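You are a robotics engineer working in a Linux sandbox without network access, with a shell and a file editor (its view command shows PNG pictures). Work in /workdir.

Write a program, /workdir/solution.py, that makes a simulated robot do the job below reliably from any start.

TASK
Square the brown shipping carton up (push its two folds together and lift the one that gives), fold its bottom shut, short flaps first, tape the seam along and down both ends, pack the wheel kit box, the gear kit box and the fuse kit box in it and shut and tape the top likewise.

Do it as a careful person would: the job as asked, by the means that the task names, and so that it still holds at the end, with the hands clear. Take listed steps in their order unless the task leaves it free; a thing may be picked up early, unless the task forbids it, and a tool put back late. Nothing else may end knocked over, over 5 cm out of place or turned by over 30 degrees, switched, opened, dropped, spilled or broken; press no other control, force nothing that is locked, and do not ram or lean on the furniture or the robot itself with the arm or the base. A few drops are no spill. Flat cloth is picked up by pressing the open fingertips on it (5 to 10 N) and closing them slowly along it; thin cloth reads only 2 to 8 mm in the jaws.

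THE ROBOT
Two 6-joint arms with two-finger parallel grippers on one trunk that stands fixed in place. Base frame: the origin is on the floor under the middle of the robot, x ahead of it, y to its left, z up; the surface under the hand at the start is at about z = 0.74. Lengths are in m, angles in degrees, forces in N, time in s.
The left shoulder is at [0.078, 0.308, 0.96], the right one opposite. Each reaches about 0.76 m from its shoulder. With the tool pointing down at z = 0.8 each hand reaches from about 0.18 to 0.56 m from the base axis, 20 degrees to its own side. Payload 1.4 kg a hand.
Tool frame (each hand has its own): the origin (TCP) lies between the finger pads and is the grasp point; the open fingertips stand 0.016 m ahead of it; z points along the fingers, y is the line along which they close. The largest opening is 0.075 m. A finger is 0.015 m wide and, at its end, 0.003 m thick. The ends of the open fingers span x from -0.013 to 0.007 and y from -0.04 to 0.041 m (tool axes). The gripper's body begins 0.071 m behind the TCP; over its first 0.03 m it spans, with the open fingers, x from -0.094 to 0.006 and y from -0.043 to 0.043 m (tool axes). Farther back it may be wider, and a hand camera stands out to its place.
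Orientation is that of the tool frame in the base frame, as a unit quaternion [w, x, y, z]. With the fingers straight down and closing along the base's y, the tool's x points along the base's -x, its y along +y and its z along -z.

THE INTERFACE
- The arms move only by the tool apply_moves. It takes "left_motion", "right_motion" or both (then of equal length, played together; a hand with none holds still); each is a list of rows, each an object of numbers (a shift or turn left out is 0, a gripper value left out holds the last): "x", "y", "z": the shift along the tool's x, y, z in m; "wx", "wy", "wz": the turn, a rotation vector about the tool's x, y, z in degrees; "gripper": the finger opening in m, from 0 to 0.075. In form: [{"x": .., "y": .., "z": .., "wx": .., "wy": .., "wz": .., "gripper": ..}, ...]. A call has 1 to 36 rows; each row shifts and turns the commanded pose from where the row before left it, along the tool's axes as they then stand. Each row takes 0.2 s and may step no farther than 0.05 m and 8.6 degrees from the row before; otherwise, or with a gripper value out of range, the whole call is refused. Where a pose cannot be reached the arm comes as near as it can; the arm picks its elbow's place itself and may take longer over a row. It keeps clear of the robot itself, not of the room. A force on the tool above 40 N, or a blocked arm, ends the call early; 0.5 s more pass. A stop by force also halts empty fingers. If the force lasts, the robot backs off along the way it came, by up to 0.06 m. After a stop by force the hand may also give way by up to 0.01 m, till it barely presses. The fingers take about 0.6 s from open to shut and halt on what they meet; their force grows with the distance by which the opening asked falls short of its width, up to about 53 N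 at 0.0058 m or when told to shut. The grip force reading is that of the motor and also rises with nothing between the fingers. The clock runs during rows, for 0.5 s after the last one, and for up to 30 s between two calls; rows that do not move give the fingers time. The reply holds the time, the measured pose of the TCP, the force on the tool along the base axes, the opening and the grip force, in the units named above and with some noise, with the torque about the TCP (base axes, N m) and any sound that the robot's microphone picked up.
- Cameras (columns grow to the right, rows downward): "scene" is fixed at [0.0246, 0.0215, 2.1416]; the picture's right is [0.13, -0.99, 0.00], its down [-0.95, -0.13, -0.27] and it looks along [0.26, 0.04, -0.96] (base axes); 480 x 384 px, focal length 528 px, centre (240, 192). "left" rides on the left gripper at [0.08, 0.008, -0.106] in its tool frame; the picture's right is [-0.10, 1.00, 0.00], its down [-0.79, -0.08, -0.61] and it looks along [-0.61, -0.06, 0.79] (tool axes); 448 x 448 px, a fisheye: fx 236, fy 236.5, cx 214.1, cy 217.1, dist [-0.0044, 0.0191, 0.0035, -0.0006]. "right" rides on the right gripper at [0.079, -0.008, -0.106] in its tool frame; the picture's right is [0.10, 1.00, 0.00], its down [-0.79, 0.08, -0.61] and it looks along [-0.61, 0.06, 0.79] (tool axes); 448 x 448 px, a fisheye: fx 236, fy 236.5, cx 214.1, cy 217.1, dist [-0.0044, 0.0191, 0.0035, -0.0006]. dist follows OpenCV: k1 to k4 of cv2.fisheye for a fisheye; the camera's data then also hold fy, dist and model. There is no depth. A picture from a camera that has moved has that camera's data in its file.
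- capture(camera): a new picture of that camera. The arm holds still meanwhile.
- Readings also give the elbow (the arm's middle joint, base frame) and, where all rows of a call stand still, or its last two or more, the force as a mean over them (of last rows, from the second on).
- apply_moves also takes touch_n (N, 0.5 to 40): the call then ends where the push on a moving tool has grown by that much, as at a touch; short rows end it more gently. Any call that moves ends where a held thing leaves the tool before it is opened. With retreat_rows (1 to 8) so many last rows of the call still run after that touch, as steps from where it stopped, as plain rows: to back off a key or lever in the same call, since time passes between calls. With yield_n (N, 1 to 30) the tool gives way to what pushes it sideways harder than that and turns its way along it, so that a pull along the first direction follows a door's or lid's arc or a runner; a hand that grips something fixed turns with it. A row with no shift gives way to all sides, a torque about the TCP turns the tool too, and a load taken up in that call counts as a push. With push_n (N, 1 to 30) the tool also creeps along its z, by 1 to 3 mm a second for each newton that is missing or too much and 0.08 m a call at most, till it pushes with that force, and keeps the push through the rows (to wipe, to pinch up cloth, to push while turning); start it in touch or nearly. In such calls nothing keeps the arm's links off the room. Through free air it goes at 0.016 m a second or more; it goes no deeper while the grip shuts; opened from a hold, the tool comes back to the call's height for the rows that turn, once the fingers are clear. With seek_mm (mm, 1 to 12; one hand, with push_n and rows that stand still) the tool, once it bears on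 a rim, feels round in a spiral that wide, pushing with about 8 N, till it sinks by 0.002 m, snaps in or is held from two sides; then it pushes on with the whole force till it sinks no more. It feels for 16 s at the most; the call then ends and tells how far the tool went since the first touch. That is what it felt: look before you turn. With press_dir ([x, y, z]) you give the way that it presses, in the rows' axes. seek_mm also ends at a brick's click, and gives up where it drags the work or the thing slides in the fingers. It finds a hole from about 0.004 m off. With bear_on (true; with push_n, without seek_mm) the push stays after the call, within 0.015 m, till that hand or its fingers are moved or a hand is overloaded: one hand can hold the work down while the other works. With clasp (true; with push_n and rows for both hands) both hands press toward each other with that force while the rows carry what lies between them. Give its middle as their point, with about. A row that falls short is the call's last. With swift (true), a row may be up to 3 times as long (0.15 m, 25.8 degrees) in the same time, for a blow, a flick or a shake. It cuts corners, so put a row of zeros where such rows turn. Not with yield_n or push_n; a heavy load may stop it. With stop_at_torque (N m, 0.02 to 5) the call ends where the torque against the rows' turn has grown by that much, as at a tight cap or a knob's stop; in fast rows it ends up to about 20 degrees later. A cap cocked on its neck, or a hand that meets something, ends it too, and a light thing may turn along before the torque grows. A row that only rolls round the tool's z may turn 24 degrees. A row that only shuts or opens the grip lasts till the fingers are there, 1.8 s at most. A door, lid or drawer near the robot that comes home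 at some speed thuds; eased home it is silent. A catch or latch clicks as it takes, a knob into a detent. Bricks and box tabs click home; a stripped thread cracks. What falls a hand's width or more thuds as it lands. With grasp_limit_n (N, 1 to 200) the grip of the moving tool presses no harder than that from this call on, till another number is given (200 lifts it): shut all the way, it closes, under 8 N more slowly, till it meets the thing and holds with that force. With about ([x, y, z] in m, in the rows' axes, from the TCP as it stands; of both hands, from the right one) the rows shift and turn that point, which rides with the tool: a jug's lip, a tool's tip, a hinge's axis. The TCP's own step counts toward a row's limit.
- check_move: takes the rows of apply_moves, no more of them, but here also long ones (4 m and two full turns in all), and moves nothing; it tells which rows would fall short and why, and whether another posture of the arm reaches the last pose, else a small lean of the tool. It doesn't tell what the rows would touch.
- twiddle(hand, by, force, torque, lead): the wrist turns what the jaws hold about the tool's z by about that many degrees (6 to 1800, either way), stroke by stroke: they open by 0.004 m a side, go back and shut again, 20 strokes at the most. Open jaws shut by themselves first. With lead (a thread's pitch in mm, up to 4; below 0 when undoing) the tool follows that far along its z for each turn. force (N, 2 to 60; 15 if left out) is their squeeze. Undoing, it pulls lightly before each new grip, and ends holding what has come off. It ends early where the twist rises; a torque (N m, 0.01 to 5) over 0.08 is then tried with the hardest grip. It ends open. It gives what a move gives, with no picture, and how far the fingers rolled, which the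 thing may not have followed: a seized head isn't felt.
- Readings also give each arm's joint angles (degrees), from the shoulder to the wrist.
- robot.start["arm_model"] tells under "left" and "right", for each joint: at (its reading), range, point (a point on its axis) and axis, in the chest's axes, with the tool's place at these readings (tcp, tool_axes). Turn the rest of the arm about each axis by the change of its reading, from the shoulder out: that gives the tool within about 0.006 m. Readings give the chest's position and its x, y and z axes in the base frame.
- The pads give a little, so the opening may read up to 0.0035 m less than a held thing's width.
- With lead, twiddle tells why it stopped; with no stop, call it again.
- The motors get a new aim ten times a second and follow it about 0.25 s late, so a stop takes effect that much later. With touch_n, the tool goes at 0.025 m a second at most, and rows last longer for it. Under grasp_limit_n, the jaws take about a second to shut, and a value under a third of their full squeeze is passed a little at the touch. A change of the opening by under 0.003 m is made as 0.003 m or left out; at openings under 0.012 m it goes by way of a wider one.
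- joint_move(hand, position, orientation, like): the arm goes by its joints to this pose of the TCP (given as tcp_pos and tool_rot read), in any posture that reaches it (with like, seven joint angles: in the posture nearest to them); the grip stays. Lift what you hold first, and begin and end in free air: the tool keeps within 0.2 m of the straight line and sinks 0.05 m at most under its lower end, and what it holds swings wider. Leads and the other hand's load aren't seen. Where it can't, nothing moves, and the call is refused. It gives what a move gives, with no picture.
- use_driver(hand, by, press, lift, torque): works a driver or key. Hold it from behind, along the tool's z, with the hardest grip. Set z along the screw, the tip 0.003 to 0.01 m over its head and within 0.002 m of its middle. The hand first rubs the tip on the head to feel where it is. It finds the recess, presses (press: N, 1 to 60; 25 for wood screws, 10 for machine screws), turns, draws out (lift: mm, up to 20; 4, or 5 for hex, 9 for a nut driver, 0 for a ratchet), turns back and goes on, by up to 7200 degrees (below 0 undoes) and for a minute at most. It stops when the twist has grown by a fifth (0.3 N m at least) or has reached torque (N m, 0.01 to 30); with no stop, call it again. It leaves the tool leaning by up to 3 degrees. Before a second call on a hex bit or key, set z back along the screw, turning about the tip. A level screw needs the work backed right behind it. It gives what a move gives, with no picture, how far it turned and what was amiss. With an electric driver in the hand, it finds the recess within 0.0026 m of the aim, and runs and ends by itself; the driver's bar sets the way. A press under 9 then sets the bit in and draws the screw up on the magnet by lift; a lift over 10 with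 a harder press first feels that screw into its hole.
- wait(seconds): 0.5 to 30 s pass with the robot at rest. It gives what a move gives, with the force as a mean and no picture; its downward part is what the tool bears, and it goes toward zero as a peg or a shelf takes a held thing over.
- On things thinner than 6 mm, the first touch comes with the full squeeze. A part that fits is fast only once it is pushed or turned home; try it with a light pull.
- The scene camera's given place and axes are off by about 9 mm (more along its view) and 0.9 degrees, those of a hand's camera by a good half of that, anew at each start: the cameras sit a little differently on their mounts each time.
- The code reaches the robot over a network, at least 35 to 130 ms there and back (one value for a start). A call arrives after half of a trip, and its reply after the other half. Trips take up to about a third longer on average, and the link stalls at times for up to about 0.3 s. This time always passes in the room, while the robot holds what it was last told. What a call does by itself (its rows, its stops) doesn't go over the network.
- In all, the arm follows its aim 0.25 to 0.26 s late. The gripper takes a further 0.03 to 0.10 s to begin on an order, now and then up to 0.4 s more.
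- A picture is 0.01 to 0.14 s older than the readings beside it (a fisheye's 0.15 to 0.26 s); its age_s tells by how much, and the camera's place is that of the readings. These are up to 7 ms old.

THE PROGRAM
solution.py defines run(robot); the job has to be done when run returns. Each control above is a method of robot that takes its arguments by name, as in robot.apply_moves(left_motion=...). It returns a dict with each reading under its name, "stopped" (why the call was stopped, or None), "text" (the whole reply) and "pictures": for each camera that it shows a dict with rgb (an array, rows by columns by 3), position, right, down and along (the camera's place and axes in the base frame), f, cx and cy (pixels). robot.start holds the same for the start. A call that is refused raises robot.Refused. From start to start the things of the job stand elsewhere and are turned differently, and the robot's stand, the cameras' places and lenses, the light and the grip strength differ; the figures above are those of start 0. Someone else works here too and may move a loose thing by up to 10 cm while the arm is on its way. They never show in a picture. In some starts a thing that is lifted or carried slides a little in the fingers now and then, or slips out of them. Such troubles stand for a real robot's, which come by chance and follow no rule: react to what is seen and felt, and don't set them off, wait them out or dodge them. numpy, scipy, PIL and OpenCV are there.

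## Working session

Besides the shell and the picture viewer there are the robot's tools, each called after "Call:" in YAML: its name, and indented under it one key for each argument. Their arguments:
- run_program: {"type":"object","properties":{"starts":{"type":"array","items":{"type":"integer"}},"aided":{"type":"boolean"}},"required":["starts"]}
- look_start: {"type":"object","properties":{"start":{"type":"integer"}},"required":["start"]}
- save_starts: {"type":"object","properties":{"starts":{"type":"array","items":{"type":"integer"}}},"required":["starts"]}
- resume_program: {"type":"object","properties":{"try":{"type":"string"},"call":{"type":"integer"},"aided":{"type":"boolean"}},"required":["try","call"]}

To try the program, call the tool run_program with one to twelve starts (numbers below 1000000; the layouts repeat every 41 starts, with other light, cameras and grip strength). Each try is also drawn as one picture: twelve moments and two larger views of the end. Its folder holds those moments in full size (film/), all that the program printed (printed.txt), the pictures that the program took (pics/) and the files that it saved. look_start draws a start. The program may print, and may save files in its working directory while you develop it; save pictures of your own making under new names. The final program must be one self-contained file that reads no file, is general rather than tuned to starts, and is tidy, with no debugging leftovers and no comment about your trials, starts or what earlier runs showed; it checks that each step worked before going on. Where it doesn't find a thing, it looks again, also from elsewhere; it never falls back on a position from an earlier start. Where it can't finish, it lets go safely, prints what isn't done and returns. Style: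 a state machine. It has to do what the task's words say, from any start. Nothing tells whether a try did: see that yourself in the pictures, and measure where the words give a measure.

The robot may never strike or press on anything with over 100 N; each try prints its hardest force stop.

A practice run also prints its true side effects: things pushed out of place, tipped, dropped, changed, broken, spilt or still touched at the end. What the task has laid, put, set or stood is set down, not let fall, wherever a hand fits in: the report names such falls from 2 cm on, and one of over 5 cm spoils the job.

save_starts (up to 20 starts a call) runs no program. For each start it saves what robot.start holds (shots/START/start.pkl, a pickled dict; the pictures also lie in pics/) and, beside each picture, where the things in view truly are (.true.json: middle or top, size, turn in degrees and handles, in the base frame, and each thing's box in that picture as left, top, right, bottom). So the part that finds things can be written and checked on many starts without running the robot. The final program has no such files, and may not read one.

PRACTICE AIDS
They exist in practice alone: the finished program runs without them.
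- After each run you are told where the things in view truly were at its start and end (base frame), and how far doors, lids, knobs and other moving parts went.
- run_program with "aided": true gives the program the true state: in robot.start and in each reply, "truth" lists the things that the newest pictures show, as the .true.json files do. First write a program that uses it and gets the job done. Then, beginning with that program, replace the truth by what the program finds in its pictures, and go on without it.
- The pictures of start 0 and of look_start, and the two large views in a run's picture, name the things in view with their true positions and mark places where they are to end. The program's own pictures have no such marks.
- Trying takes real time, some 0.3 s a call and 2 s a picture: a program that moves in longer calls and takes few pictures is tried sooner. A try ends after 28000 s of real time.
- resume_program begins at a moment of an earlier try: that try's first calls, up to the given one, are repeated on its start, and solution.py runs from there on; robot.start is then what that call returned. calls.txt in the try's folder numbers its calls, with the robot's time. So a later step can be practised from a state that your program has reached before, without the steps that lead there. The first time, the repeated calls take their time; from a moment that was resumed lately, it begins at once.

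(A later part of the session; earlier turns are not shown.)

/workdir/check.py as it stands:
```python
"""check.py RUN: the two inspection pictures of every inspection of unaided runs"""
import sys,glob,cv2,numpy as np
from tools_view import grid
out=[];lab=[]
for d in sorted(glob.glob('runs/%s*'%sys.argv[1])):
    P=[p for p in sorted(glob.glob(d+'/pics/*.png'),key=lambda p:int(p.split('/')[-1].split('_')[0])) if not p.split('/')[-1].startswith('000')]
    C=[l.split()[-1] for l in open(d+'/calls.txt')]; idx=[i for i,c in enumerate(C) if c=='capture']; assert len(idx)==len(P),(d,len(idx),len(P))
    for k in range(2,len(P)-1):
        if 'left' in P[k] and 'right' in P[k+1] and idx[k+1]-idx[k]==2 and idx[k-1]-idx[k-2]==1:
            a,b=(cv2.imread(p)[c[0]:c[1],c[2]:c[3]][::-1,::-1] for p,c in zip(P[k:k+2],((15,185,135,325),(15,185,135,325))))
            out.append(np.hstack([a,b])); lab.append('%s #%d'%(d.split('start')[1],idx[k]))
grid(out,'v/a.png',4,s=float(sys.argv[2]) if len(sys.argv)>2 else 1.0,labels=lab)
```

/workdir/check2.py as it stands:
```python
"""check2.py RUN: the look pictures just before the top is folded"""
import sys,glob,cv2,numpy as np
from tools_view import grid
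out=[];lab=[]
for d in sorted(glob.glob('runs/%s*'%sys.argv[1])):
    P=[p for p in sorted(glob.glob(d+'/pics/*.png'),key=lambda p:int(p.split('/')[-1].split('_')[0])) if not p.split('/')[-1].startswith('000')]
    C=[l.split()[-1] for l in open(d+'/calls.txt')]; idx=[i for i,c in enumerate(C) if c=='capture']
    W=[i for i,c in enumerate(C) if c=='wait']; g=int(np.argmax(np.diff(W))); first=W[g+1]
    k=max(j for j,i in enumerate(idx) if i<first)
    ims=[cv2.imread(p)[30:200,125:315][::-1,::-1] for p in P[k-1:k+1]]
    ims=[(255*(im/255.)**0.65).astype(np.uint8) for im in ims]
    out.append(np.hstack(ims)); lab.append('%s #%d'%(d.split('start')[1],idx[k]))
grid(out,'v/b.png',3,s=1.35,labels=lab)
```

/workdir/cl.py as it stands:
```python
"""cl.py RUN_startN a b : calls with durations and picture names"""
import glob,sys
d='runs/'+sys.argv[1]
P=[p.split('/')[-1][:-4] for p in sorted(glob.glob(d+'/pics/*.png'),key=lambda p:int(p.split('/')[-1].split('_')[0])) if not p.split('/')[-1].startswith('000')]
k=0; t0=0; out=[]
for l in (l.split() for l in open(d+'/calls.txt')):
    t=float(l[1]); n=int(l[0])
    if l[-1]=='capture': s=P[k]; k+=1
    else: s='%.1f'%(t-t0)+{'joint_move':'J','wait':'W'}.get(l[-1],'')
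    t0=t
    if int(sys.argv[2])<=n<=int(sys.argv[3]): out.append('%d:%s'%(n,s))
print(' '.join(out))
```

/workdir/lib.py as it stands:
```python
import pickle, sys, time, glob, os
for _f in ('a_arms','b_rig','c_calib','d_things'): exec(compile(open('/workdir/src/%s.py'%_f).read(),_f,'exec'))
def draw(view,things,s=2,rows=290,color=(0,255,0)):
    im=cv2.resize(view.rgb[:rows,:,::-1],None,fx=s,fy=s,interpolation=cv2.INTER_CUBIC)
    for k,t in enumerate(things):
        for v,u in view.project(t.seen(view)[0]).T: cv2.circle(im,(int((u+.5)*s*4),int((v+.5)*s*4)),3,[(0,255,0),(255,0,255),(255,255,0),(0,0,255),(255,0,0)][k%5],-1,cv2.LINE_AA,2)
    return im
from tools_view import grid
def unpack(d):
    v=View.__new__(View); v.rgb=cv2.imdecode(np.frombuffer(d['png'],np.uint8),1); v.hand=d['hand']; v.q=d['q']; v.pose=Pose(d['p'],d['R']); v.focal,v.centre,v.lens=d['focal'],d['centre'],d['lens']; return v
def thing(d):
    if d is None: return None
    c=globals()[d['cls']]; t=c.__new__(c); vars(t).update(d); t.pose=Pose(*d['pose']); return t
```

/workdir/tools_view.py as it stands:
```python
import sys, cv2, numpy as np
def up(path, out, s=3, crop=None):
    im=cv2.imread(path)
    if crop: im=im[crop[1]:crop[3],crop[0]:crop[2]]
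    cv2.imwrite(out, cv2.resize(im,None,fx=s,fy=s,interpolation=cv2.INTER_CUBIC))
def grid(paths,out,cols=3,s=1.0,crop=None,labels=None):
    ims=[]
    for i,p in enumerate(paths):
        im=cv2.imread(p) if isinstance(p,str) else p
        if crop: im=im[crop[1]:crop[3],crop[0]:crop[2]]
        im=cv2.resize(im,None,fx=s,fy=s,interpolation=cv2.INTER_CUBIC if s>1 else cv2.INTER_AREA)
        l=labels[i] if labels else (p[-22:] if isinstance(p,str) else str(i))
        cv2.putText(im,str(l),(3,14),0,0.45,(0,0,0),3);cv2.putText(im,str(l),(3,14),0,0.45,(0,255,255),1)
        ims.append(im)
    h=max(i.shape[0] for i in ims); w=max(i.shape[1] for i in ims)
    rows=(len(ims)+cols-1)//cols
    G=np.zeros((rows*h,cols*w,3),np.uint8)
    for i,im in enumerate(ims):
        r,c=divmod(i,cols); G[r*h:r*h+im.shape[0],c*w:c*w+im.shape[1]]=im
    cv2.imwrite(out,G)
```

Call:
run_program:
  starts: [266,267,268,270,272,273,275,276,277,279]

```text
start 266: the program ran to its end; ended at 660 s after 202 calls; force stops 0; side effects: none; picture: runs/097_start266/film.png
truly, at the start (base frame, m): brown shipping carton middle [0.486, -0.192, 0.742], turned -89.0 degrees; wheel kit box middle [0.475, 0.185, 0.765], turned -90.0 degrees; brown shipping carton inside top [0.441, -0.193, 0.818], turned -89.0 degrees; gear kit box middle [0.567, 0.185, 0.768], turned -90.0 degrees; fuse kit box middle [0.387, 0.185, 0.762], turned -90.0 degrees; oak board middle [0.4, 0.44, 0.865], turned -90.0 degrees; battery lead middle [0.494, 0.623, 0.854], turned -90.0 degrees; battery lead middle [0.53, 0.623, 0.854], turned -90.0 degrees; sanding block middle [0.56, 0.4, 0.865], turned -90.0 degrees; brown shipping carton left bottom flap middle [0.4, -0.159, 0.748],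 turned to 0.0 degrees (shut 90.0, open 0.0); brown shipping carton front bottom flap middle [0.397, -0.194, 0.742], turned to 0.0 degrees (shut 90.0, open 0.0); brown shipping carton back bottom flap middle [0.401, -0.344, 0.751], turned to 0.0 degrees (shut 90.0, open 0.0); brown shipping carton left wall middle [0.485, -0.157, 0.748], turned to 2.0 degrees (shut 90.0, open 0.0); wax tin middle [0.7, 0.39, 0.862], turned -90.0 degrees; heat gun switch middle [0.71, 0.58, 0.9], turned to -7.0 degrees (shut -7.0, open 7.0); brown shipping carton back wall middle [0.49, -0.342, 0.751], turned to 178.0 degrees (shut 90.0, open 0.0)
truly, at the end (base frame, m): brown shipping carton middle [0.413, 0.013, 0.742], turned -99.0 degrees; wheel kit box middle [0.475, 0.197, 0.765], turned -95.0 degrees; brown shipping carton inside top [0.369, 0.02, 0.818], turned -99.0 degrees; gear kit box middle [0.567, 0.189, 0.768], turned -95.0 degrees; fuse kit box middle [0.388, 0.203, 0.762], turned -94.0 degrees; brown shipping carton right wall middle [0.385, -0.17, 0.744], turned to 2.0 degrees (shut 90.0, open 0.0); brown shipping carton right bottom flap middle [0.301, -0.157, 0.744], turned to -0.1 degrees (shut 90.0, open 0.0); brown shipping carton back wall middle [0.391, -0.135, 0.751], turned to 178.0 degrees (shut 90.0, open 0.0); brown shipping carton back bottom flap middle [0.303, -0.121, 0.751], turned to 0.5 degrees (shut 90.0, open 0.0); brown shipping carton right top flap middle [0.469, -0.182, 0.744], turned to -0.1 degrees (shut 90.0, open 0.0); brown shipping carton back top flap middle [0.478, -0.148, 0.751], turned to 0.5 degrees (shut 90.0, open 0.0); brown shipping carton front bottom flap middle [0.326, 0.027, 0.742], turned to 0.0 degrees (shut 90.0, open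 0.0); brown shipping carton left bottom flap middle [0.335, 0.061, 0.749], turned to -0.4 degrees (shut 90.0, open 0.0); brown shipping carton left wall middle [0.419, 0.048, 0.748], turned to 2.0 degrees (shut 90.0, open 0.0); red tape gun middle [0.508, -0.516, 0.769], turned 5.0 degrees; brown shipping carton front top flap middle [0.501, 0.0, 0.742], turned to 0.0 degrees (shut 90.0, open 0.0)
truly, parts that move: brown shipping carton left bottom flap turns from 90 (shut) to 0 (open) degrees: 0 at the start, -0.4 to 0.2 on the way, -0.4 at the end; brown shipping carton front bottom flap turns from 90 (shut) to 0 (open) degrees: 0 at the start, 0 to 0 on the way, 0 at the end; brown shipping carton back bottom flap turns from 90 (shut) to 0 (open) degrees: 0 at the start, 0 to 0.5 on the way, 0.5 at the end; brown shipping carton left wall turns from 90 (shut) to 0 (open) degrees: 2 at the start, 2 to 2.1 on the way, 2 at the end; heat gun switch turns from -7 (shut) to 7 (open) degrees: -7 at the start, -7 to -7 on the way, -7 at the end; brown shipping carton back wall turns from 90 (shut) to 0 (open) degrees: 178 at the start, 178 to 178 on the way, 178 at the end; brown shipping carton back top flap turns from 90 (shut) to 0 (open) degrees: 0 at the start, 0 to 0.5 on the way, 0.5 at the end; brown shipping carton front top flap turns from 90 (shut) to 0 (open) degrees: 0 at the start, 0 to 0 on the way, 0 at the end
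look: the carton is not to be seen
look: the carton is not to be seen
look: the carton is not to be seen
look: the carton is not to be seen
look: the carton is not to be seen
look: the carton is not to be seen
look: the carton is not to be seen
look: the carton is not to be seen
look: the carton is not to be seen
look: the carton is not to be seen
look: the carton is not to be seen
look: the carton is not to be seen
look: the carton is not to be seen
look: the carton is not to be seen
look: the carton is not to be seen
look: the carton is not to be seen
look: the carton is not to be seen
Not done: squaring the carton up, shutting and taping its bottom, packing the wheel kit box, packing the gear kit box, packing the fuse kit box, shutting and taping its top

start 267: the program ran to its end; ended at 1109 s after 503 calls; force stops 0; side effects: none; picture: runs/097_start267/film.png
truly, at the start (base frame, m): brown shipping carton middle [0.473, -0.085, 0.742], turned -76.0 degrees; wheel kit box middle [0.475, 0.285, 0.765], turned -90.0 degrees; brown shipping carton inside top [0.43, -0.095, 0.818], turned -76.0 degrees; gear kit box middle [0.567, 0.285, 0.768], turned -90.0 degrees; fuse kit box middle [0.387, 0.285, 0.762], turned -90.0 degrees; oak board middle [0.4, 0.54, 0.865], turned -90.0 degrees; brown shipping carton left bottom flap middle [0.383, -0.07, 0.748], turned to 0.0 degrees (shut 90.0, open 0.0); brown shipping carton front bottom flap middle [0.387, -0.105, 0.742], turned to 0.0 degrees (shut 90.0, open 0.0); brown shipping carton left wall middle [0.465, -0.05, 0.748], turned to 2.0 degrees (shut 90.0, open 0.0); brown shipping carton back bottom flap middle [0.422, -0.251, 0.751], turned to 0.0 degrees (shut 90.0, open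 0.0); sanding block middle [0.56, 0.5, 0.865], turned -90.0 degrees; brown shipping carton left top flap middle [0.548, -0.031, 0.748], turned to 0.0 degrees (shut 90.0, open 0.0); brown shipping carton back wall middle [0.508, -0.23, 0.751], turned to 178.0 degrees (shut 90.0, open 0.0); brown shipping carton front top flap middle [0.56, -0.064, 0.742], turned to 0.0 degrees (shut 90.0, open 0.0); battery lead middle [0.494, 0.723, 0.854], turned -90.0 degrees; battery lead middle [0.53, 0.723, 0.854], turned -90.0 degrees
truly, at the end (base frame, m): brown shipping carton middle [0.499, -0.086, 0.792], turned -49.0 degrees; brown shipping carton left top flap middle [0.394, -0.081, 0.839], turned to 90.1 degrees (shut 90.0, open 0.0); brown shipping carton back top flap middle [0.413, -0.163, 0.843], turned to 90.3 degrees (shut 90.0, open 0.0); brown shipping carton front top flap middle [0.47, -0.111, 0.843], turned to 90.3 degrees (shut 90.0, open 0.0); brown shipping carton left wall middle [0.368, -0.053, 0.792], turned to 89.3 degrees (shut 90.0, open 0.0); brown shipping carton right top flap middle [0.49, -0.193, 0.839], turned to 90.0 degrees (shut 90.0, open 0.0); brown shipping carton back wall middle [0.385, -0.188, 0.792], turned to 90.7 degrees (shut 90.0, open 0.0); brown shipping carton right wall middle [0.515, -0.221, 0.792], turned to 89.3 degrees (shut 90.0, open 0.0); red tape gun middle [0.463, -0.444, 0.769], turned -5.0 degrees; order board middle [0.475, 0.285, 0.744], turned -90.0 degrees; carton leaflet middle [0.739, 0.111, 0.873], turned -90.0 degrees
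truly, parts that move: brown shipping carton left bottom flap turns from 90 (shut) to 0 (open) degrees: 0 at the start, 0 to 162.1 on the way, 89.7 at the end; brown shipping carton front bottom flap turns from 90 (shut) to 0 (open) degrees: 0 at the start, -0.4 to 90.5 on the way, 90 at the end; brown shipping carton left wall turns from 90 (shut) to 0 (open) degrees: 2 at the start, 2 to 135 on the way, 89.3 at the end; brown shipping carton back bottom flap turns from 90 (shut) to 0 (open) degrees: 0 at the start, -3.4 to 90.6 on the way, 90 at the end; brown shipping carton left top flap turns from 90 (shut) to 0 (open) degrees: 0 at the start, 0 to 146.2 on the way, 90.1 at the end; brown shipping carton back wall turns from 90 (shut) to 0 (open) degrees: 178 at the start, 45 to 178 on the way, 90.7 at the end; brown shipping carton front top flap turns from 90 (shut) to 0 (open) degrees: 0 at the start, -1.5 to 90.3 on the way, 90.3 at the end; brown shipping carton back top flap turns from 90 (shut) to 0 (open) degrees: 0 at the start, -1.8 to 90.3 on the way, 90.3 at the end

start 268: the program ran to its end; ended at 1180 s after 501 calls; force stops 0; side effects: none; picture: runs/097_start268/film.png
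truly, at the start (base frame, m): brown shipping carton middle [0.397, -0.137, 0.742], turned -76.0 degrees; wheel kit box middle [0.425, 0.235, 0.765], turned -90.0 degrees; brown shipping carton inside top [0.354, -0.147, 0.818], turned -76.0 degrees; gear kit box middle [0.517, 0.235, 0.768], turned -90.0 degrees; fuse kit box middle [0.337, 0.235, 0.762], turned -90.0 degrees; oak board middle [0.35, 0.49, 0.865], turned -90.0 degrees; sanding block middle [0.51, 0.45, 0.865], turned -90.0 degrees; battery lead middle [0.444, 0.673, 0.854], turned -90.0 degrees; brown shipping carton left bottom flap middle [0.306, -0.123, 0.748], turned to 0.0 degrees (shut 90.0, open 0.0); brown shipping carton front bottom flap middle [0.311, -0.158, 0.742], turned to 0.0 degrees (shut 90.0, open 0.0); battery lead middle [0.48, 0.673, 0.854], turned -90.0 degrees; brown shipping carton left wall middle [0.389, -0.103, 0.748], turned to 2.0 degrees (shut 90.0, open 0.0); brown shipping carton back bottom flap middle [0.346, -0.303, 0.751], turned to 0.0 degrees (shut 90.0, open 0.0); brown shipping carton left top flap middle [0.471, -0.083, 0.748], turned to 0.0 degrees (shut 90.0, open 0.0); brown shipping carton back wall middle [0.432, -0.282, 0.751], turned to 178.0 degrees (shut 90.0, open 0.0); brown shipping carton front top flap middle [0.483, -0.116, 0.742], turned to 0.0 degrees (shut 90.0, open 0.0)
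truly, at the end (base frame, m): brown shipping carton middle [0.502, -0.103, 0.792], turned -48.0 degrees; brown shipping carton left top flap middle [0.397, -0.1, 0.839], turned to 90.0 degrees (shut 90.0, open 0.0); brown shipping carton back top flap middle [0.418, -0.182, 0.843], turned to 90.3 degrees (shut 90.0, open 0.0); brown shipping carton front top flap middle [0.474, -0.129, 0.843], turned to 90.3 degrees (shut 90.0, open 0.0); brown shipping carton left wall middle [0.371, -0.072, 0.792], turned to 89.2 degrees (shut 90.0, open 0.0); brown shipping carton right top flap middle [0.495, -0.21, 0.839], turned to 90.0 degrees (shut 90.0, open 0.0); brown shipping carton back wall middle [0.389, -0.207, 0.792], turned to 90.8 degrees (shut 90.0, open 0.0); brown shipping carton right wall middle [0.52, -0.238, 0.792], turned to 89.2 degrees (shut 90.0, open 0.0); carton leaflet middle [0.695, 0.044, 0.873], turned -90.0 degrees; red tape gun middle [0.406, -0.476, 0.769], turned 7.0 degrees; order board middle [0.425, 0.235, 0.744], turned -90.0 degrees
truly, parts that move: brown shipping carton left bottom flap turns from 90 (shut) to 0 (open) degrees: 0 at the start, 0 to 163.3 on the way, 89.7 at the end; brown shipping carton front bottom flap turns from 90 (shut) to 0 (open) degrees: 0 at the start, -0.1 to 90.5 on the way, 90 at the end; brown shipping carton left wall turns from 90 (shut) to 0 (open) degrees: 2 at the start, 2 to 135 on the way, 89.2 at the end; brown shipping carton back bottom flap turns from 90 (shut) to 0 (open) degrees: 0 at the start, -0.7 to 90.5 on the way, 90 at the end; brown shipping carton left top flap turns from 90 (shut) to 0 (open) degrees: 0 at the start, 0 to 146.2 on the way, 90 at the end; brown shipping carton back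 wall turns from 90 (shut) to 0 (open) degrees: 178 at the start, 45 to 178 on the way, 90.8 at the end; brown shipping carton front top flap turns from 90 (shut) to 0 (open) degrees: 0 at the start, -1.5 to 90.3 on the way, 90.3 at the end; brown shipping carton back top flap turns from 90 (shut) to 0 (open) degrees: 0 at the start, -1.5 to 90.3 on the way, 90.3 at the end

start 270: the program ran to its end; ended at 1114 s after 507 calls; force stops 0; side effects: none; picture: runs/097_start270/film.png
truly, at the start (base frame, m): brown shipping carton middle [0.527, -0.215, 0.742], turned -96.0 degrees; wheel kit box middle [0.525, 0.135, 0.765], turned -90.0 degrees; brown shipping carton inside top [0.483, -0.21, 0.818], turned -96.0 degrees; gear kit box middle [0.617, 0.135, 0.768], turned -90.0 degrees; fuse kit box middle [0.437, 0.135, 0.762], turned -90.0 degrees; oak board middle [0.45, 0.39, 0.865], turned -90.0 degrees; battery lead middle [0.544, 0.573, 0.854], turned -90.0 degrees; brown shipping carton front bottom flap middle [0.439, -0.205, 0.742], turned to 0.0 degrees (shut 90.0, open 0.0); brown shipping carton left bottom flap middle [0.446, -0.171, 0.748], turned to 0.0 degrees (shut 90.0, open 0.0); brown shipping carton back bottom flap middle [0.422, -0.354, 0.751], turned to 0.0 degrees (shut 90.0, open 0.0); battery lead middle [0.58, 0.573, 0.854], turned -90.0 degrees; brown shipping carton left wall middle [0.531, -0.18, 0.748], turned to 2.0 degrees (shut 90.0, open 0.0); sanding block middle [0.61, 0.35, 0.865], turned -90.0 degrees; brown shipping carton back wall middle [0.511, -0.364, 0.751], turned to 178.0 degrees (shut 90.0, open 0.0); brown shipping carton left top flap middle [0.615, -0.189, 0.748], turned to 0.0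 degrees (shut 90.0, open 0.0); brown shipping carton front top flap middle [0.615, -0.225, 0.742], turned to 0.0 degrees (shut 90.0, open 0.0)
truly, at the end (base frame, m): brown shipping carton middle [0.503, -0.102, 0.792], turned -52.0 degrees; brown shipping carton left top flap middle [0.398, -0.092, 0.839], turned to 90.0 degrees (shut 90.0, open 0.0); brown shipping carton back top flap middle [0.414, -0.175, 0.843], turned to 90.3 degrees (shut 90.0, open 0.0); brown shipping carton front top flap middle [0.473, -0.125, 0.843], turned to 90.3 degrees (shut 90.0, open 0.0); brown shipping carton left wall middle [0.374, -0.062, 0.792], turned to 89.3 degrees (shut 90.0, open 0.0); brown shipping carton right top flap middle [0.489, -0.208, 0.839], turned to 90.0 degrees (shut 90.0, open 0.0); brown shipping carton back wall middle [0.384, -0.198, 0.792], turned to 90.7 degrees (shut 90.0, open 0.0); brown shipping carton right wall middle [0.513, -0.238, 0.792], turned to 89.3 degrees (shut 90.0, open 0.0); order board middle [0.525, 0.135, 0.744], turned -90.0 degrees
truly, parts that move: brown shipping carton front bottom flap turns from 90 (shut) to 0 (open) degrees: 0 at the start, -1.1 to 90.5 on the way, 90 at the end; brown shipping carton left bottom flap turns from 90 (shut) to 0 (open) degrees: 0 at the start, 0 to 162.4 on the way, 89.7 at the end; brown shipping carton back bottom flap turns from 90 (shut) to 0 (open) degrees: 0 at the start, -6.8 to 90.6 on the way, 90 at the end; brown shipping carton left wall turns from 90 (shut) to 0 (open) degrees: 2 at the start, 2 to 135 on the way, 89.3 at the end; brown shipping carton back wall turns from 90 (shut) to 0 (open) degrees: 178 at the start, 45 to 178 on the way, 90.7 at the end; brown shipping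 carton left top flap turns from 90 (shut) to 0 (open) degrees: 0 at the start, 0 to 146.2 on the way, 90 at the end; brown shipping carton front top flap turns from 90 (shut) to 0 (open) degrees: 0 at the start, -0.3 to 90.3 on the way, 90.3 at the end; brown shipping carton back top flap turns from 90 (shut) to 0 (open) degrees: 0 at the start, -1.5 to 90.3 on the way, 90.3 at the end

start 272: the program ran to its end; ended at 1045 s after 438 calls; force stops 0; side effects: none; picture: runs/097_start272/film.png
truly, at the start (base frame, m): brown shipping carton middle [0.49, -0.225, 0.742], turned -76.0 degrees; wheel kit box middle [0.475, 0.135, 0.765], turned -90.0 degrees; brown shipping carton inside top [0.446, -0.236, 0.818], turned -76.0 degrees; gear kit box middle [0.567, 0.135, 0.768], turned -90.0 degrees; fuse kit box middle [0.387, 0.135, 0.762], turned -90.0 degrees; oak board middle [0.4, 0.39, 0.865], turned -90.0 degrees; brown shipping carton left bottom flap middle [0.399, -0.212, 0.748], turned to 0.0 degrees (shut 90.0, open 0.0); brown shipping carton front bottom flap middle [0.403, -0.247, 0.742], turned to 0.0 degrees (shut 90.0, open 0.0); brown shipping carton left wall middle [0.481, -0.191, 0.748], turned to 2.0 degrees (shut 90.0, open 0.0); brown shipping carton back bottom flap middle [0.44, -0.392, 0.751], turned to 0.0 degrees (shut 90.0, open 0.0); battery lead middle [0.494, 0.573, 0.854], turned -90.0 degrees; brown shipping carton back wall middle [0.526, -0.371, 0.751], turned to 178.0 degrees (shut 90.0, open 0.0); sanding block middle [0.56, 0.35, 0.865], turned -90.0 degrees; battery lead middle [0.53, 0.573, 0.854], turned -90.0 degrees; brown shipping carton left top flap middle [0.563, -0.17, 0.748],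 turned to 0.0 degrees (shut 90.0, open 0.0); brown shipping carton front top flap middle [0.576, -0.204, 0.742], turned to 0.0 degrees (shut 90.0, open 0.0)
truly, at the end (base frame, m): brown shipping carton middle [0.5, -0.071, 0.792], turned -43.0 degrees; brown shipping carton left top flap middle [0.394, -0.078, 0.839], turned to 90.3 degrees (shut 90.0, open 0.0); brown shipping carton back top flap middle [0.422, -0.157, 0.843], turned to 90.3 degrees (shut 90.0, open 0.0); brown shipping carton front top flap middle [0.474, -0.099, 0.843], turned to 90.3 degrees (shut 90.0, open 0.0); brown shipping carton left wall middle [0.366, -0.052, 0.792], turned to 89.5 degrees (shut 90.0, open 0.0); brown shipping carton right top flap middle [0.502, -0.178, 0.839], turned to 90.0 degrees (shut 90.0, open 0.0); brown shipping carton back wall middle [0.397, -0.185, 0.792], turned to 90.5 degrees (shut 90.0, open 0.0); order board middle [0.475, 0.135, 0.744], turned -90.0 degrees; carton leaflet middle [0.735, -0.036, 0.873], turned -89.0 degrees; oak board middle [0.4, 0.39, 0.865], turned -90.0 degrees; sanding block middle [0.56, 0.35, 0.865], turned -90.0 degrees
truly, parts that move: brown shipping carton left bottom flap turns from 90 (shut) to 0 (open) degrees: 0 at the start, 0 to 162.5 on the way, 89.7 at the end; brown shipping carton front bottom flap turns from 90 (shut) to 0 (open) degrees: 0 at the start, -0.4 to 90.6 on the way, 90 at the end; brown shipping carton left wall turns from 90 (shut) to 0 (open) degrees: 2 at the start, 2 to 135 on the way, 89.5 at the end; brown shipping carton back bottom flap turns from 90 (shut) to 0 (open) degrees: 0 at the start, -5 to 90.9 on the way, 90 at the end; brown shipping carton back wall turns from 90 (shut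) to 0 (open) degrees: 178 at the start, 45 to 178 on the way, 90.5 at the end; brown shipping carton left top flap turns from 90 (shut) to 0 (open) degrees: 0 at the start, 0 to 146.3 on the way, 90.3 at the end; brown shipping carton front top flap turns from 90 (shut) to 0 (open) degrees: 0 at the start, -1.5 to 90.3 on the way, 90.3 at the end; brown shipping carton back top flap turns from 90 (shut) to 0 (open) degrees: 0 at the start, -1.6 to 90.3 on the way, 90.3 at the end

start 273: the program ran to its end; ended at 1107 s after 503 calls; force stops 0; side effects: none; picture: runs/097_start273/film.png
truly, at the start (base frame, m): brown shipping carton middle [0.396, -0.071, 0.742], turned -87.0 degrees; wheel kit box middle [0.425, 0.285, 0.765], turned -90.0 degrees; brown shipping carton inside top [0.351, -0.073, 0.818], turned -87.0 degrees; gear kit box middle [0.517, 0.285, 0.768], turned -90.0 degrees; fuse kit box middle [0.337, 0.285, 0.762], turned -90.0 degrees; order board middle [0.425, 0.285, 0.744], turned -90.0 degrees; brown shipping carton left bottom flap middle [0.309, -0.04, 0.748], turned to 0.0 degrees (shut 90.0, open 0.0); brown shipping carton front bottom flap middle [0.307, -0.076, 0.742], turned to 0.0 degrees (shut 90.0, open 0.0); brown shipping carton back bottom flap middle [0.314, -0.225, 0.751], turned to 0.0 degrees (shut 90.0, open 0.0); brown shipping carton left wall middle [0.394, -0.036, 0.748], turned to 2.0 degrees (shut 90.0, open 0.0); brown shipping carton back wall middle [0.403, -0.221, 0.751], turned to 178.0 degrees (shut 90.0, open 0.0); oak board middle [0.35, 0.54, 0.865], turned -90.0 degrees; brown shipping carton left top flap middle [0.479, -0.032, 0.748], turned to 0.0 degrees (shut 90.0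, open 0.0); sanding block middle [0.51, 0.5, 0.865], turned -90.0 degrees; brown shipping carton front top flap middle [0.484, -0.067, 0.742], turned to 0.0 degrees (shut 90.0, open 0.0); brown shipping carton back top flap middle [0.492, -0.216, 0.751], turned to 0.0 degrees (shut 90.0, open 0.0)
truly, at the end (base frame, m): brown shipping carton middle [0.514, -0.091, 0.792], turned -47.0 degrees; brown shipping carton left top flap middle [0.409, -0.091, 0.839], turned to 90.0 degrees (shut 90.0, open 0.0); brown shipping carton back top flap middle [0.432, -0.172, 0.843], turned to 90.3 degrees (shut 90.0, open 0.0); brown shipping carton front top flap middle [0.487, -0.118, 0.843], turned to 90.3 degrees (shut 90.0, open 0.0); brown shipping carton left wall middle [0.382, -0.064, 0.792], turned to 89.2 degrees (shut 90.0, open 0.0); brown shipping carton right top flap middle [0.51, -0.199, 0.839], turned to 90.0 degrees (shut 90.0, open 0.0); brown shipping carton back wall middle [0.404, -0.198, 0.792], turned to 90.8 degrees (shut 90.0, open 0.0); brown shipping carton right wall middle [0.536, -0.226, 0.792], turned to 89.2 degrees (shut 90.0, open 0.0); red tape gun middle [0.416, -0.408, 0.769], turned 7.0 degrees; carton leaflet middle [0.686, 0.075, 0.873], turned -92.0 degrees; order board middle [0.425, 0.285, 0.744], turned -90.0 degrees
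truly, parts that move: brown shipping carton left bottom flap turns from 90 (shut) to 0 (open) degrees: 0 at the start, 0 to 162.6 on the way, 89.7 at the end; brown shipping carton front bottom flap turns from 90 (shut) to 0 (open) degrees: 0 at the start, -0.4 to 90.5 on the way, 90 at the end; brown shipping carton back bottom flap turns from 90 (shut) to 0 (open) degrees: 0 at the start, -1.8 to 90.5 on the way, 90 at the end; brown shipping carton left wall turns from 90 (shut) to 0 (open) degrees: 2 at the start, 2 to 135 on the way, 89.2 at the end; brown shipping carton back wall turns from 90 (shut) to 0 (open) degrees: 178 at the start, 45 to 178 on the way, 90.8 at the end; brown shipping carton left top flap turns from 90 (shut) to 0 (open) degrees: 0 at the start, 0 to 146.3 on the way, 90 at the end; brown shipping carton front top flap turns from 90 (shut) to 0 (open) degrees: 0 at the start, -1.1 to 90.3 on the way, 90.3 at the end; brown shipping carton back top flap turns from 90 (shut) to 0 (open) degrees: 0 at the start, -2.1 to 90.3 on the way, 90.3 at the end

start 275: the program ran to its end; ended at 1163 s after 526 calls; force stops 0; side effects: none; picture: runs/097_start275/film.png
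truly, at the start (base frame, m): brown shipping carton middle [0.471, -0.208, 0.742], turned -94.0 degrees; wheel kit box middle [0.475, 0.135, 0.765], turned -90.0 degrees; brown shipping carton inside top [0.427, -0.205, 0.818], turned -94.0 degrees; gear kit box middle [0.567, 0.135, 0.768], turned -90.0 degrees; fuse kit box middle [0.387, 0.135, 0.762], turned -90.0 degrees; oak board middle [0.4, 0.39, 0.865], turned -90.0 degrees; brown shipping carton left bottom flap middle [0.389, -0.168, 0.748], turned to 0.0 degrees (shut 90.0, open 0.0); brown shipping carton front bottom flap middle [0.383, -0.203, 0.742], turned to 0.0 degrees (shut 90.0, open 0.0); brown shipping carton left wall middle [0.473, -0.173, 0.748], turned to 2.0 degrees (shut 90.0, open 0.0); brown shipping carton back bottom flap middle [0.373, -0.352, 0.751], turned to 0.0 degrees (shut 90.0, open 0.0); brown shipping carton back wall middle [0.462, -0.358, 0.751], turned to 178.0 degrees (shut 90.0, open 0.0); battery lead middle [0.494, 0.573, 0.854], turned -90.0 degrees; brown shipping carton left top flap middle [0.558, -0.179, 0.748], turned to 0.0 degrees (shut 90.0, open 0.0); brown shipping carton front top flap middle [0.56, -0.214, 0.742], turned to 0.0 degrees (shut 90.0, open 0.0); sanding block middle [0.56, 0.35, 0.865], turned -90.0 degrees; battery lead middle [0.53, 0.573, 0.854], turned -90.0 degrees
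truly, at the end (base frame, m): brown shipping carton middle [0.5, -0.101, 0.792], turned -49.0 degrees; brown shipping carton left top flap middle [0.395, -0.097, 0.839], turned to 90.1 degrees (shut 90.0, open 0.0); brown shipping carton back top flap middle [0.414, -0.178, 0.843], turned to 90.3 degrees (shut 90.0, open 0.0); brown shipping carton front top flap middle [0.471, -0.126, 0.843], turned to 90.3 degrees (shut 90.0, open 0.0); brown shipping carton left wall middle [0.369, -0.068, 0.792], turned to 89.3 degrees (shut 90.0, open 0.0); brown shipping carton right top flap middle [0.491, -0.208, 0.839], turned to 90.0 degrees (shut 90.0, open 0.0); brown shipping carton back wall middle [0.385, -0.204, 0.792], turned to 90.7 degrees (shut 90.0, open 0.0); brown shipping carton right wall middle [0.516, -0.237, 0.792], turned to 89.3 degrees (shut 90.0, open 0.0); order board middle [0.475, 0.135, 0.744], turned -90.0 degrees; carton leaflet middle [0.74, -0.03, 0.873], turned -90.0 degrees
truly, parts that move: brown shipping carton left bottom flap turns from 90 (shut) to 0 (open) degrees: 0 at the start, 0 to 163.3 on the way, 89.7 at the end; brown shipping carton front bottom flap turns from 90 (shut) to 0 (open) degrees: 0 at the start, -0.9 to 90.5 on the way, 90 at the end; brown shipping carton left wall turns from 90 (shut) to 0 (open) degrees: 2 at the start, 2 to 135 on the way, 89.3 at the end; brown shipping carton back bottom flap turns from 90 (shut) to 0 (open) degrees: 0 at the start, -3 to 90.5 on the way, 90 at the end; brown shipping carton back wall turns from 90 (shut) to 0 (open) degrees: 178 at the start, 45 to 178 on the way, 90.7 at the end; brown shipping carton left top flap turns from 90 (shut) to 0 (open) degrees: 0 at the start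, 0 to 146.3 on the way, 90.1 at the end; brown shipping carton front top flap turns from 90 (shut) to 0 (open) degrees: 0 at the start, -0.8 to 90.3 on the way, 90.3 at the end; brown shipping carton back top flap turns from 90 (shut) to 0 (open) degrees: 0 at the start, -1.3 to 90.3 on the way, 90.3 at the end
pack: the wheel kit box is no longer where it was

start 276: the program ran to its end; ended at 1160 s after 507 calls; force stops 0; side effects: none; picture: runs/097_start276/film.png
truly, at the start (base frame, m): brown shipping carton middle [0.488, -0.156, 0.742], turned -80.0 degrees; wheel kit box middle [0.475, 0.185, 0.765], turned -90.0 degrees; brown shipping carton inside top [0.444, -0.163, 0.818], turned -80.0 degrees; gear kit box middle [0.567, 0.185, 0.768], turned -90.0 degrees; fuse kit box middle [0.387, 0.185, 0.762], turned -90.0 degrees; oak board middle [0.4, 0.44, 0.865], turned -90.0 degrees; brown shipping carton left bottom flap middle [0.398, -0.136, 0.748], turned to 0.0 degrees (shut 90.0, open 0.0); brown shipping carton front bottom flap middle [0.4, -0.171, 0.742], turned to 0.0 degrees (shut 90.0, open 0.0); brown shipping carton left wall middle [0.481, -0.121, 0.748], turned to 2.0 degrees (shut 90.0, open 0.0); battery lead middle [0.494, 0.623, 0.854], turned -90.0 degrees; sanding block middle [0.56, 0.4, 0.865], turned -90.0 degrees; brown shipping carton back bottom flap middle [0.427, -0.319, 0.751], turned to 0.0 degrees (shut 90.0, open 0.0); battery lead middle [0.53, 0.623, 0.854], turned -90.0 degrees; brown shipping carton left top flap middle [0.565, -0.106, 0.748], turned to 0.0 degrees (shut 90.0, open 0.0); brown shipping carton back wall middle [0.514, -0.303, 0.751], turned to 178.0 degrees (shut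 90.0, open 0.0); brown shipping carton front top flap middle [0.575, -0.14, 0.742], turned to 0.0 degrees (shut 90.0, open 0.0)
truly, at the end (base frame, m): brown shipping carton middle [0.505, -0.085, 0.792], turned -49.0 degrees; brown shipping carton left top flap middle [0.4, -0.08, 0.839], turned to 90.1 degrees (shut 90.0, open 0.0); brown shipping carton back top flap middle [0.419, -0.162, 0.843], turned to 90.3 degrees (shut 90.0, open 0.0); brown shipping carton front top flap middle [0.476, -0.11, 0.843], turned to 90.3 degrees (shut 90.0, open 0.0); brown shipping carton right top flap middle [0.495, -0.192, 0.839], turned to 90.0 degrees (shut 90.0, open 0.0); brown shipping carton left wall middle [0.374, -0.051, 0.792], turned to 89.2 degrees (shut 90.0, open 0.0); brown shipping carton back wall middle [0.39, -0.187, 0.792], turned to 90.8 degrees (shut 90.0, open 0.0); brown shipping carton right wall middle [0.52, -0.221, 0.792], turned to 89.2 degrees (shut 90.0, open 0.0); order board middle [0.475, 0.185, 0.744], turned -90.0 degrees; carton leaflet middle [0.736, -0.014, 0.873], turned -89.0 degrees
truly, parts that move: brown shipping carton left bottom flap turns from 90 (shut) to 0 (open) degrees: 0 at the start, 0 to 162.6 on the way, 89.7 at the end; brown shipping carton front bottom flap turns from 90 (shut) to 0 (open) degrees: 0 at the start, -1.5 to 90.5 on the way, 90 at the end; brown shipping carton left wall turns from 90 (shut) to 0 (open) degrees: 2 at the start, 2 to 135 on the way, 89.2 at the end; brown shipping carton back bottom flap turns from 90 (shut) to 0 (open) degrees: 0 at the start, -4.4 to 90.5 on the way, 90 at the end; brown shipping carton left top flap turns from 90 (shut) to 0 (open) degrees: 0 at the start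, 0 to 146.2 on the way, 90.1 at the end; brown shipping carton back wall turns from 90 (shut) to 0 (open) degrees: 178 at the start, 45 to 178 on the way, 90.8 at the end; brown shipping carton front top flap turns from 90 (shut) to 0 (open) degrees: 0 at the start, -0.8 to 90.3 on the way, 90.3 at the end; brown shipping carton back top flap turns from 90 (shut) to 0 (open) degrees: 0 at the start, -1.5 to 90.3 on the way, 90.3 at the end

start 277: the program ran to its end; ended at 1287 s after 543 calls; force stops 0; side effects: none; picture: runs/097_start277/film.png
truly, at the start (base frame, m): brown shipping carton middle [0.461, -0.184, 0.742], turned -75.0 degrees; wheel kit box middle [0.425, 0.185, 0.765], turned -90.0 degrees; brown shipping carton inside top [0.418, -0.195, 0.818], turned -75.0 degrees; gear kit box middle [0.517, 0.185, 0.768], turned -90.0 degrees; fuse kit box middle [0.337, 0.185, 0.762], turned -90.0 degrees; oak board middle [0.35, 0.44, 0.865], turned -90.0 degrees; battery lead middle [0.444, 0.623, 0.854], turned -90.0 degrees; sanding block middle [0.51, 0.4, 0.865], turned -90.0 degrees; battery lead middle [0.48, 0.623, 0.854], turned -90.0 degrees; brown shipping carton back bottom flap middle [0.414, -0.352, 0.751], turned to 0.0 degrees (shut 90.0, open 0.0); brown shipping carton back wall middle [0.5, -0.328, 0.751], turned to 178.0 degrees (shut 90.0, open 0.0); brown shipping carton front bottom flap middle [0.375, -0.207, 0.742], turned to 0.0 degrees (shut 90.0, open 0.0); brown shipping carton left bottom flap middle [0.37, -0.172, 0.748], turned to 0.0 degrees (shut 90.0, open 0.0); brown shipping carton left wall middle [0.452, -0.15, 0.748], turned to 2.0 degrees (shut 90.0, open 0.0); brown shipping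 carton back top flap middle [0.585, -0.305, 0.751], turned to 0.0 degrees (shut 90.0, open 0.0); brown shipping carton front top flap middle [0.547, -0.161, 0.742], turned to 0.0 degrees (shut 90.0, open 0.0)
truly, at the end (base frame, m): brown shipping carton middle [0.501, -0.081, 0.792], turned -50.0 degrees; brown shipping carton left top flap middle [0.395, -0.074, 0.839], turned to 90.1 degrees (shut 90.0, open 0.0); brown shipping carton back top flap middle [0.414, -0.157, 0.843], turned to 90.3 degrees (shut 90.0, open 0.0); brown shipping carton front top flap middle [0.472, -0.105, 0.843], turned to 90.3 degrees (shut 90.0, open 0.0); brown shipping carton right top flap middle [0.49, -0.188, 0.839], turned to 90.0 degrees (shut 90.0, open 0.0); brown shipping carton left wall middle [0.37, -0.046, 0.792], turned to 89.2 degrees (shut 90.0, open 0.0); brown shipping carton back wall middle [0.385, -0.181, 0.792], turned to 90.8 degrees (shut 90.0, open 0.0); brown shipping carton right wall middle [0.515, -0.217, 0.792], turned to 89.2 degrees (shut 90.0, open 0.0); order board middle [0.425, 0.185, 0.744], turned -90.0 degrees; carton leaflet middle [0.696, 0.017, 0.873], turned -92.0 degrees
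truly, parts that move: brown shipping carton back bottom flap turns from 90 (shut) to 0 (open) degrees: 0 at the start, -4.6 to 90.6 on the way, 90 at the end; brown shipping carton back wall turns from 90 (shut) to 0 (open) degrees: 178 at the start, 45 to 178 on the way, 90.8 at the end; brown shipping carton front bottom flap turns from 90 (shut) to 0 (open) degrees: 0 at the start, -0.4 to 90.5 on the way, 90 at the end; brown shipping carton left bottom flap turns from 90 (shut) to 0 (open) degrees: 0 at the start, 0 to 162.5 on the way, 89.7 at the end; brown shipping carton left wall turns from 90 (shut) to 0 (open) degrees: 2 at the start, 2 to 135 on the way, 89.2 at the end; brown shipping carton back top flap turns from 90 (shut) to 0 (open) degrees: 0 at the start, -0.9 to 90.3 on the way, 90.3 at the end; brown shipping carton front top flap turns from 90 (shut) to 0 (open) degrees: 0 at the start, -2.8 to 90.3 on the way, 90.3 at the end; brown shipping carton left top flap turns from 90 (shut) to 0 (open) degrees: 0 at the start, 0 to 146.3 on the way, 90.1 at the end

start 279: the program ran to its end; ended at 1121 s after 507 calls; force stops 0; side effects: none; picture: runs/097_start279/film.png
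truly, at the start (base frame, m): brown shipping carton middle [0.488, -0.14, 0.742], turned -70.0 degrees; wheel kit box middle [0.525, 0.235, 0.765], turned -90.0 degrees; brown shipping carton inside top [0.447, -0.155, 0.818], turned -70.0 degrees; gear kit box middle [0.617, 0.235, 0.768], turned -90.0 degrees; fuse kit box middle [0.437, 0.235, 0.762], turned -90.0 degrees; brown shipping carton left bottom flap middle [0.397, -0.136, 0.748], turned to 0.0 degrees (shut 90.0, open 0.0); oak board middle [0.45, 0.49, 0.865], turned -90.0 degrees; brown shipping carton front bottom flap middle [0.405, -0.17, 0.742], turned to 0.0 degrees (shut 90.0, open 0.0); brown shipping carton left wall middle [0.476, -0.107, 0.748], turned to 2.0 degrees (shut 90.0, open 0.0); brown shipping carton left top flap middle [0.556, -0.077, 0.748], turned to 0.0 degrees (shut 90.0, open 0.0); brown shipping carton back bottom flap middle [0.457, -0.311, 0.751], turned to 0.0 degrees (shut 90.0, open 0.0); brown shipping carton front top flap middle [0.572, -0.109, 0.742], turned to 0.0 degrees (shut 90.0, open 0.0); brown shipping carton back wall middle [0.54, -0.28, 0.751], turned to 178.0 degrees (shut 90.0, open 0.0); sanding block middle [0.61, 0.45, 0.865], turned -90.0 degrees; battery lead middle [0.544, 0.673, 0.854], turned -90.0 degrees; brown shipping carton back top flap middle [0.624, -0.25, 0.751], turned to 0.0 degrees (shut 90.0, open 0.0)
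truly, at the end (base frame, m): brown shipping carton middle [0.503, -0.1, 0.792], turned -52.0 degrees; brown shipping carton left top flap middle [0.398, -0.089, 0.839], turned to 90.0 degrees (shut 90.0, open 0.0); brown shipping carton back top flap middle [0.413, -0.172, 0.843], turned to 90.3 degrees (shut 90.0, open 0.0); brown shipping carton front top flap middle [0.473, -0.123, 0.843], turned to 90.3 degrees (shut 90.0, open 0.0); brown shipping carton left wall middle [0.374, -0.059, 0.792], turned to 89.2 degrees (shut 90.0, open 0.0); brown shipping carton right top flap middle [0.488, -0.206, 0.839], turned to 90.0 degrees (shut 90.0, open 0.0); brown shipping carton back wall middle [0.383, -0.196, 0.792], turned to 90.8 degrees (shut 90.0, open 0.0); brown shipping carton right wall middle [0.511, -0.236, 0.792], turned to 89.2 degrees (shut 90.0, open 0.0); order board middle [0.525, 0.235, 0.744], turned -90.0 degrees
truly, parts that move: brown shipping carton left bottom flap turns from 90 (shut) to 0 (open) degrees: 0 at the start, 0 to 162.5 on the way, 89.7 at the end; brown shipping carton front bottom flap turns from 90 (shut) to 0 (open) degrees: 0 at the start, 0 to 90.5 on the way, 90 at the end; brown shipping carton left wall turns from 90 (shut) to 0 (open) degrees: 2 at the start, 2 to 135 on the way, 89.2 at the end; brown shipping carton left top flap turns from 90 (shut) to 0 (open) degrees: 0 at the start, 0 to 146.3 on the way, 90 at the end; brown shipping carton back bottom flap turns from 90 (shut) to 0 (open) degrees: 0 at the start, 0 to 90.5 on the way, 90 at the end; brown shipping carton front top flap turns from 90 (shut) to 0 (open) degrees: 0 at the start, -1.1 to 90.3 on the way, 90.3 at the end; brown shipping carton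 back wall turns from 90 (shut) to 0 (open) degrees: 178 at the start, 45 to 178 on the way, 90.8 at the end; brown shipping carton back top flap turns from 90 (shut) to 0 (open) degrees: 0 at the start, -1.6 to 90.3 on the way, 90.3 at the end
```

```bash
cd /workdir && export OMP_NUM_THREADS=1; python check.py 097; python check2.py 097; ls runs/097_start266 runs/097_start266/pics | head -100
```

```text
runs/097_start266:
calls.txt
film
film.png
pics
printed.txt
solution.py

runs/097_start266/pics:
000_left.json
000_left.png
000_right.json
000_right.png
000_scene.json
000_scene.png
002_left.json
002_left.png
003_right.json
003_right.png
006_left.json
006_left.png
007_right.json
007_right.png
010_left.json
010_left.png
011_right.json
011_right.png
014_left.json
014_left.png
015_right.json
015_right.png
018_left.json
018_left.png
019_right.json
019_right.png
021_left.json
021_left.png
022_right.json
022_right.png
025_left.json
025_left.png
026_right.json
026_right.png
029_left.json
029_left.png
030_right.json
030_right.png
033_left.json
033_left.png
034_right.json
034_right.png
041_left.json
041_left.png
042_right.json
042_right.png
049_left.json
049_left.png
050_right.json
050_right.png
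061_left.json
061_left.png
062_right.json
062_right.png
073_left.json
073_left.png
074_right.json
074_right.png
080_left.json
080_left.png
081_right.json
081_right.png
091_left.json
091_left.png
092_right.json
092_right.png
098_left.json
098_left.png
099_right.json
099_right.png
109_left.json
109_left.png
110_right.json
110_right.png
116_left.json
116_left.png
117_right.json
117_right.png
128_left.json
128_left.png
129_right.json
129_right.png
132_left.json
132_left.png
133_right.json
133_right.png
136_left.json
136_left.png
137_right.json
137_right.png
139_left.jsonTraceback (most recent call last):
  File "/workdir/check2.py", line 8, in <module>
    W=[i for i,c in enumerate(C) if c=='wait']; g=int(np.argmax(np.diff(W))); first=W[g+1]
                                                      ~~~~~~~~~^^^^^^^^^^^^
    return _wrapfunc(a, 'argmax', axis=axis, out=out, **kwds)
    return bound(*args, **kwds)
ValueError: attempt to get argmax of an empty sequence
```

View /workdir/runs/097_start266/film.png

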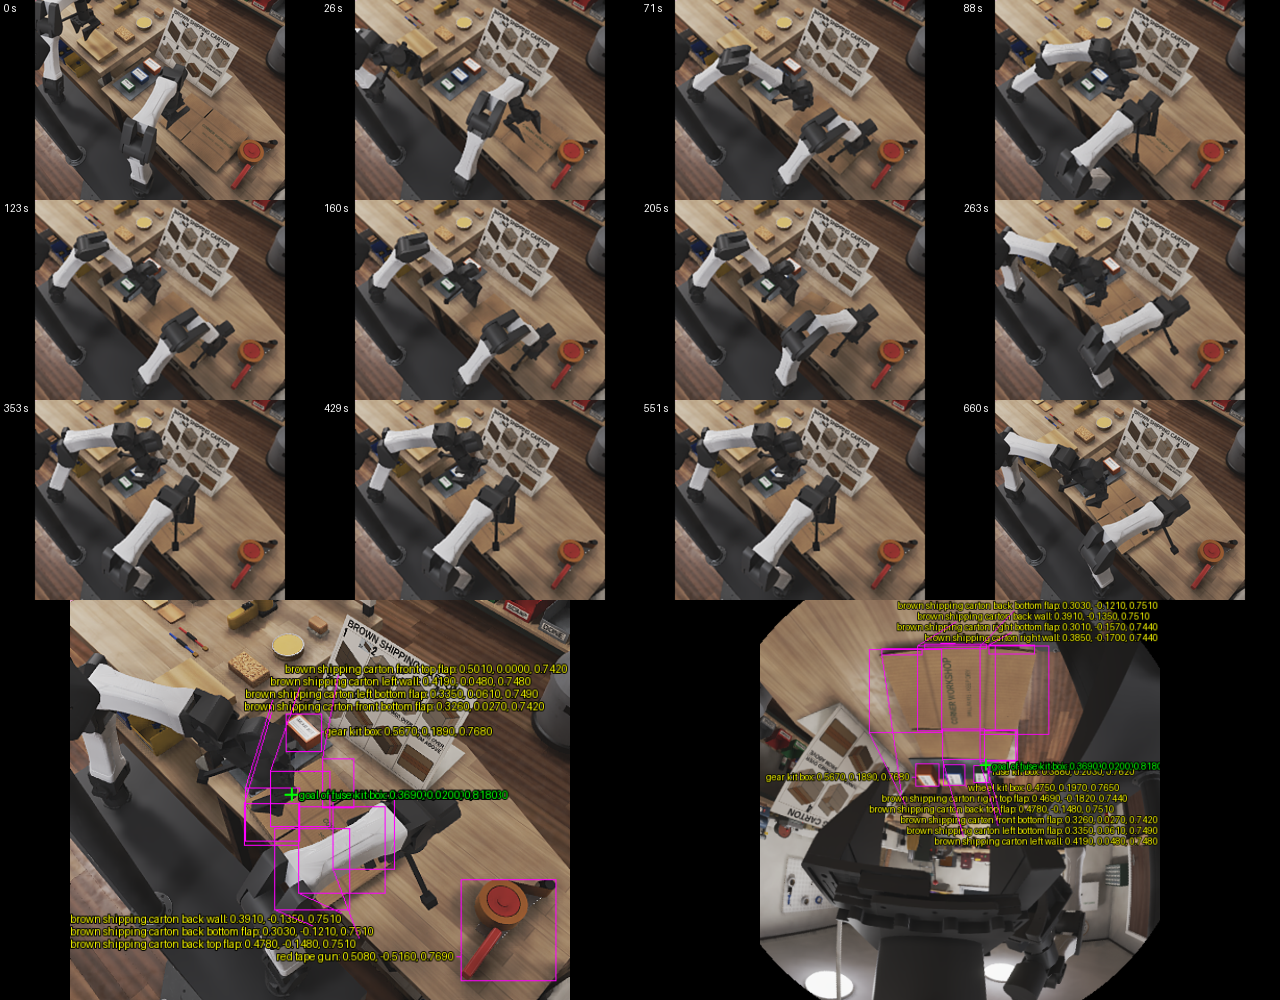

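```bash
cd /workdir && cat rp.py | head -80; cat check2.py; python cl.py 097_start266 0 135 | cut -c1-170
```

```text
"""offline replay of an unaided run: job, view = load('094_start246'); view('565_right')"""
import glob,json,os,pickle,types,time,sys
for _f in sorted(glob.glob('/workdir/src/?_*.py')): exec(compile(open(_f).read(),_f,'exec'))
_d=open('/workdir/dev2.py').read(); exec(_d[_d.index('def freeze'):_d.index('def traced')])
exec(_d[_d.index('def f3'):_d.index('D = types')]); exec(_d[_d.index('def tell'):_d.index('def peek')])
_l=open('/workdir/lib.py').read(); exec(_l[_l.index('def draw'):_l.index('def unpack')])
def load(run):
    d='/workdir/runs/%s/'%run; start=pickle.load(open('/workdir/shots/%s/start.pkl'%run.split('start')[1],'rb'))
    def pic(n): return dict(json.load(open(d+'pics/%s.json'%n)),rgb=cv2.imread(d+'pics/%s.png'%n)[...,::-1].copy())
    names=[os.path.basename(p)[:-4] for p in sorted(glob.glob(d+'pics/*.png')) if not os.path.basename(p).startswith('000')]
    class R:
        Refused=KeyError; queue=list(names)
        def capture(s,camera): return dict(pictures={camera:pic(s.queue.pop(0))})
        def apply_moves(s,**k): return dict(start,stopped=None,text='')
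        joint_move=wait=apply_moves
    r=R(); r.start=start; job=Job(r); f=d+'surveyed.pkl'
    if os.path.exists(f): vars(job).update(vars(thaw(pickle.load(open(f,'rb'))))); job.rig.robot=r
    else:
        job.tries['survey']=1; job.survey(); pickle.dump(freeze(job),open(f,'wb'))
    def view(n):
        r.queue=[n]; hand=n.split('_')[1]; a=job.rig.arms[hand]; a.order=a.order._replace(drag=np.zeros(6),goal=a.order.goal.free()); return job.rig.view(hand)
    return job,view
"""check2.py RUN: the look pictures just before the top is folded"""
import sys,glob,cv2,numpy as np
from tools_view import grid
out=[];lab=[]
for d in sorted(glob.glob('runs/%s*'%sys.argv[1])):
    P=[p for p in sorted(glob.glob(d+'/pics/*.png'),key=lambda p:int(p.split('/')[-1].split('_')[0])) if not p.split('/')[-1].startswith('000')]
    C=[l.split()[-1] for l in open(d+'/calls.txt')]; idx=[i for i,c in enumerate(C) if c=='capture']
    W=[i for i,c in enumerate(C) if c=='wait']; g=int(np.argmax(np.diff(W))); first=W[g+1]
    k=max(j for j,i in enumerate(idx) if i<first)
    ims=[cv2.imread(p)[30:200,125:315][::-1,::-1] for p in P[k-1:k+1]]
    ims=[(255*(im/255.)**0.65).astype(np.uint8) for im in ims]
    out.append(np.hstack(ims)); lab.append('%s #%d'%(d.split('start')[1],idx[k]))
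grid(out,'v/b.png',3,s=1.35,labels=lab)
1:4.6 2:002_left 3:003_right 4:4.9 5:006_left 6:007_right 7:5.4 8:010_left 9:011_right 10:4.9 11:014_left 12:015_right 13:5.1 14:018_left 15:019_right 16:4.5 17:021_left 
```

Call:
save_starts:
  starts: [266]

```text
shots/266: start.pkl, pics/000_scene.true.json, pics/000_right.true.json, pics/000_left.true.json
```

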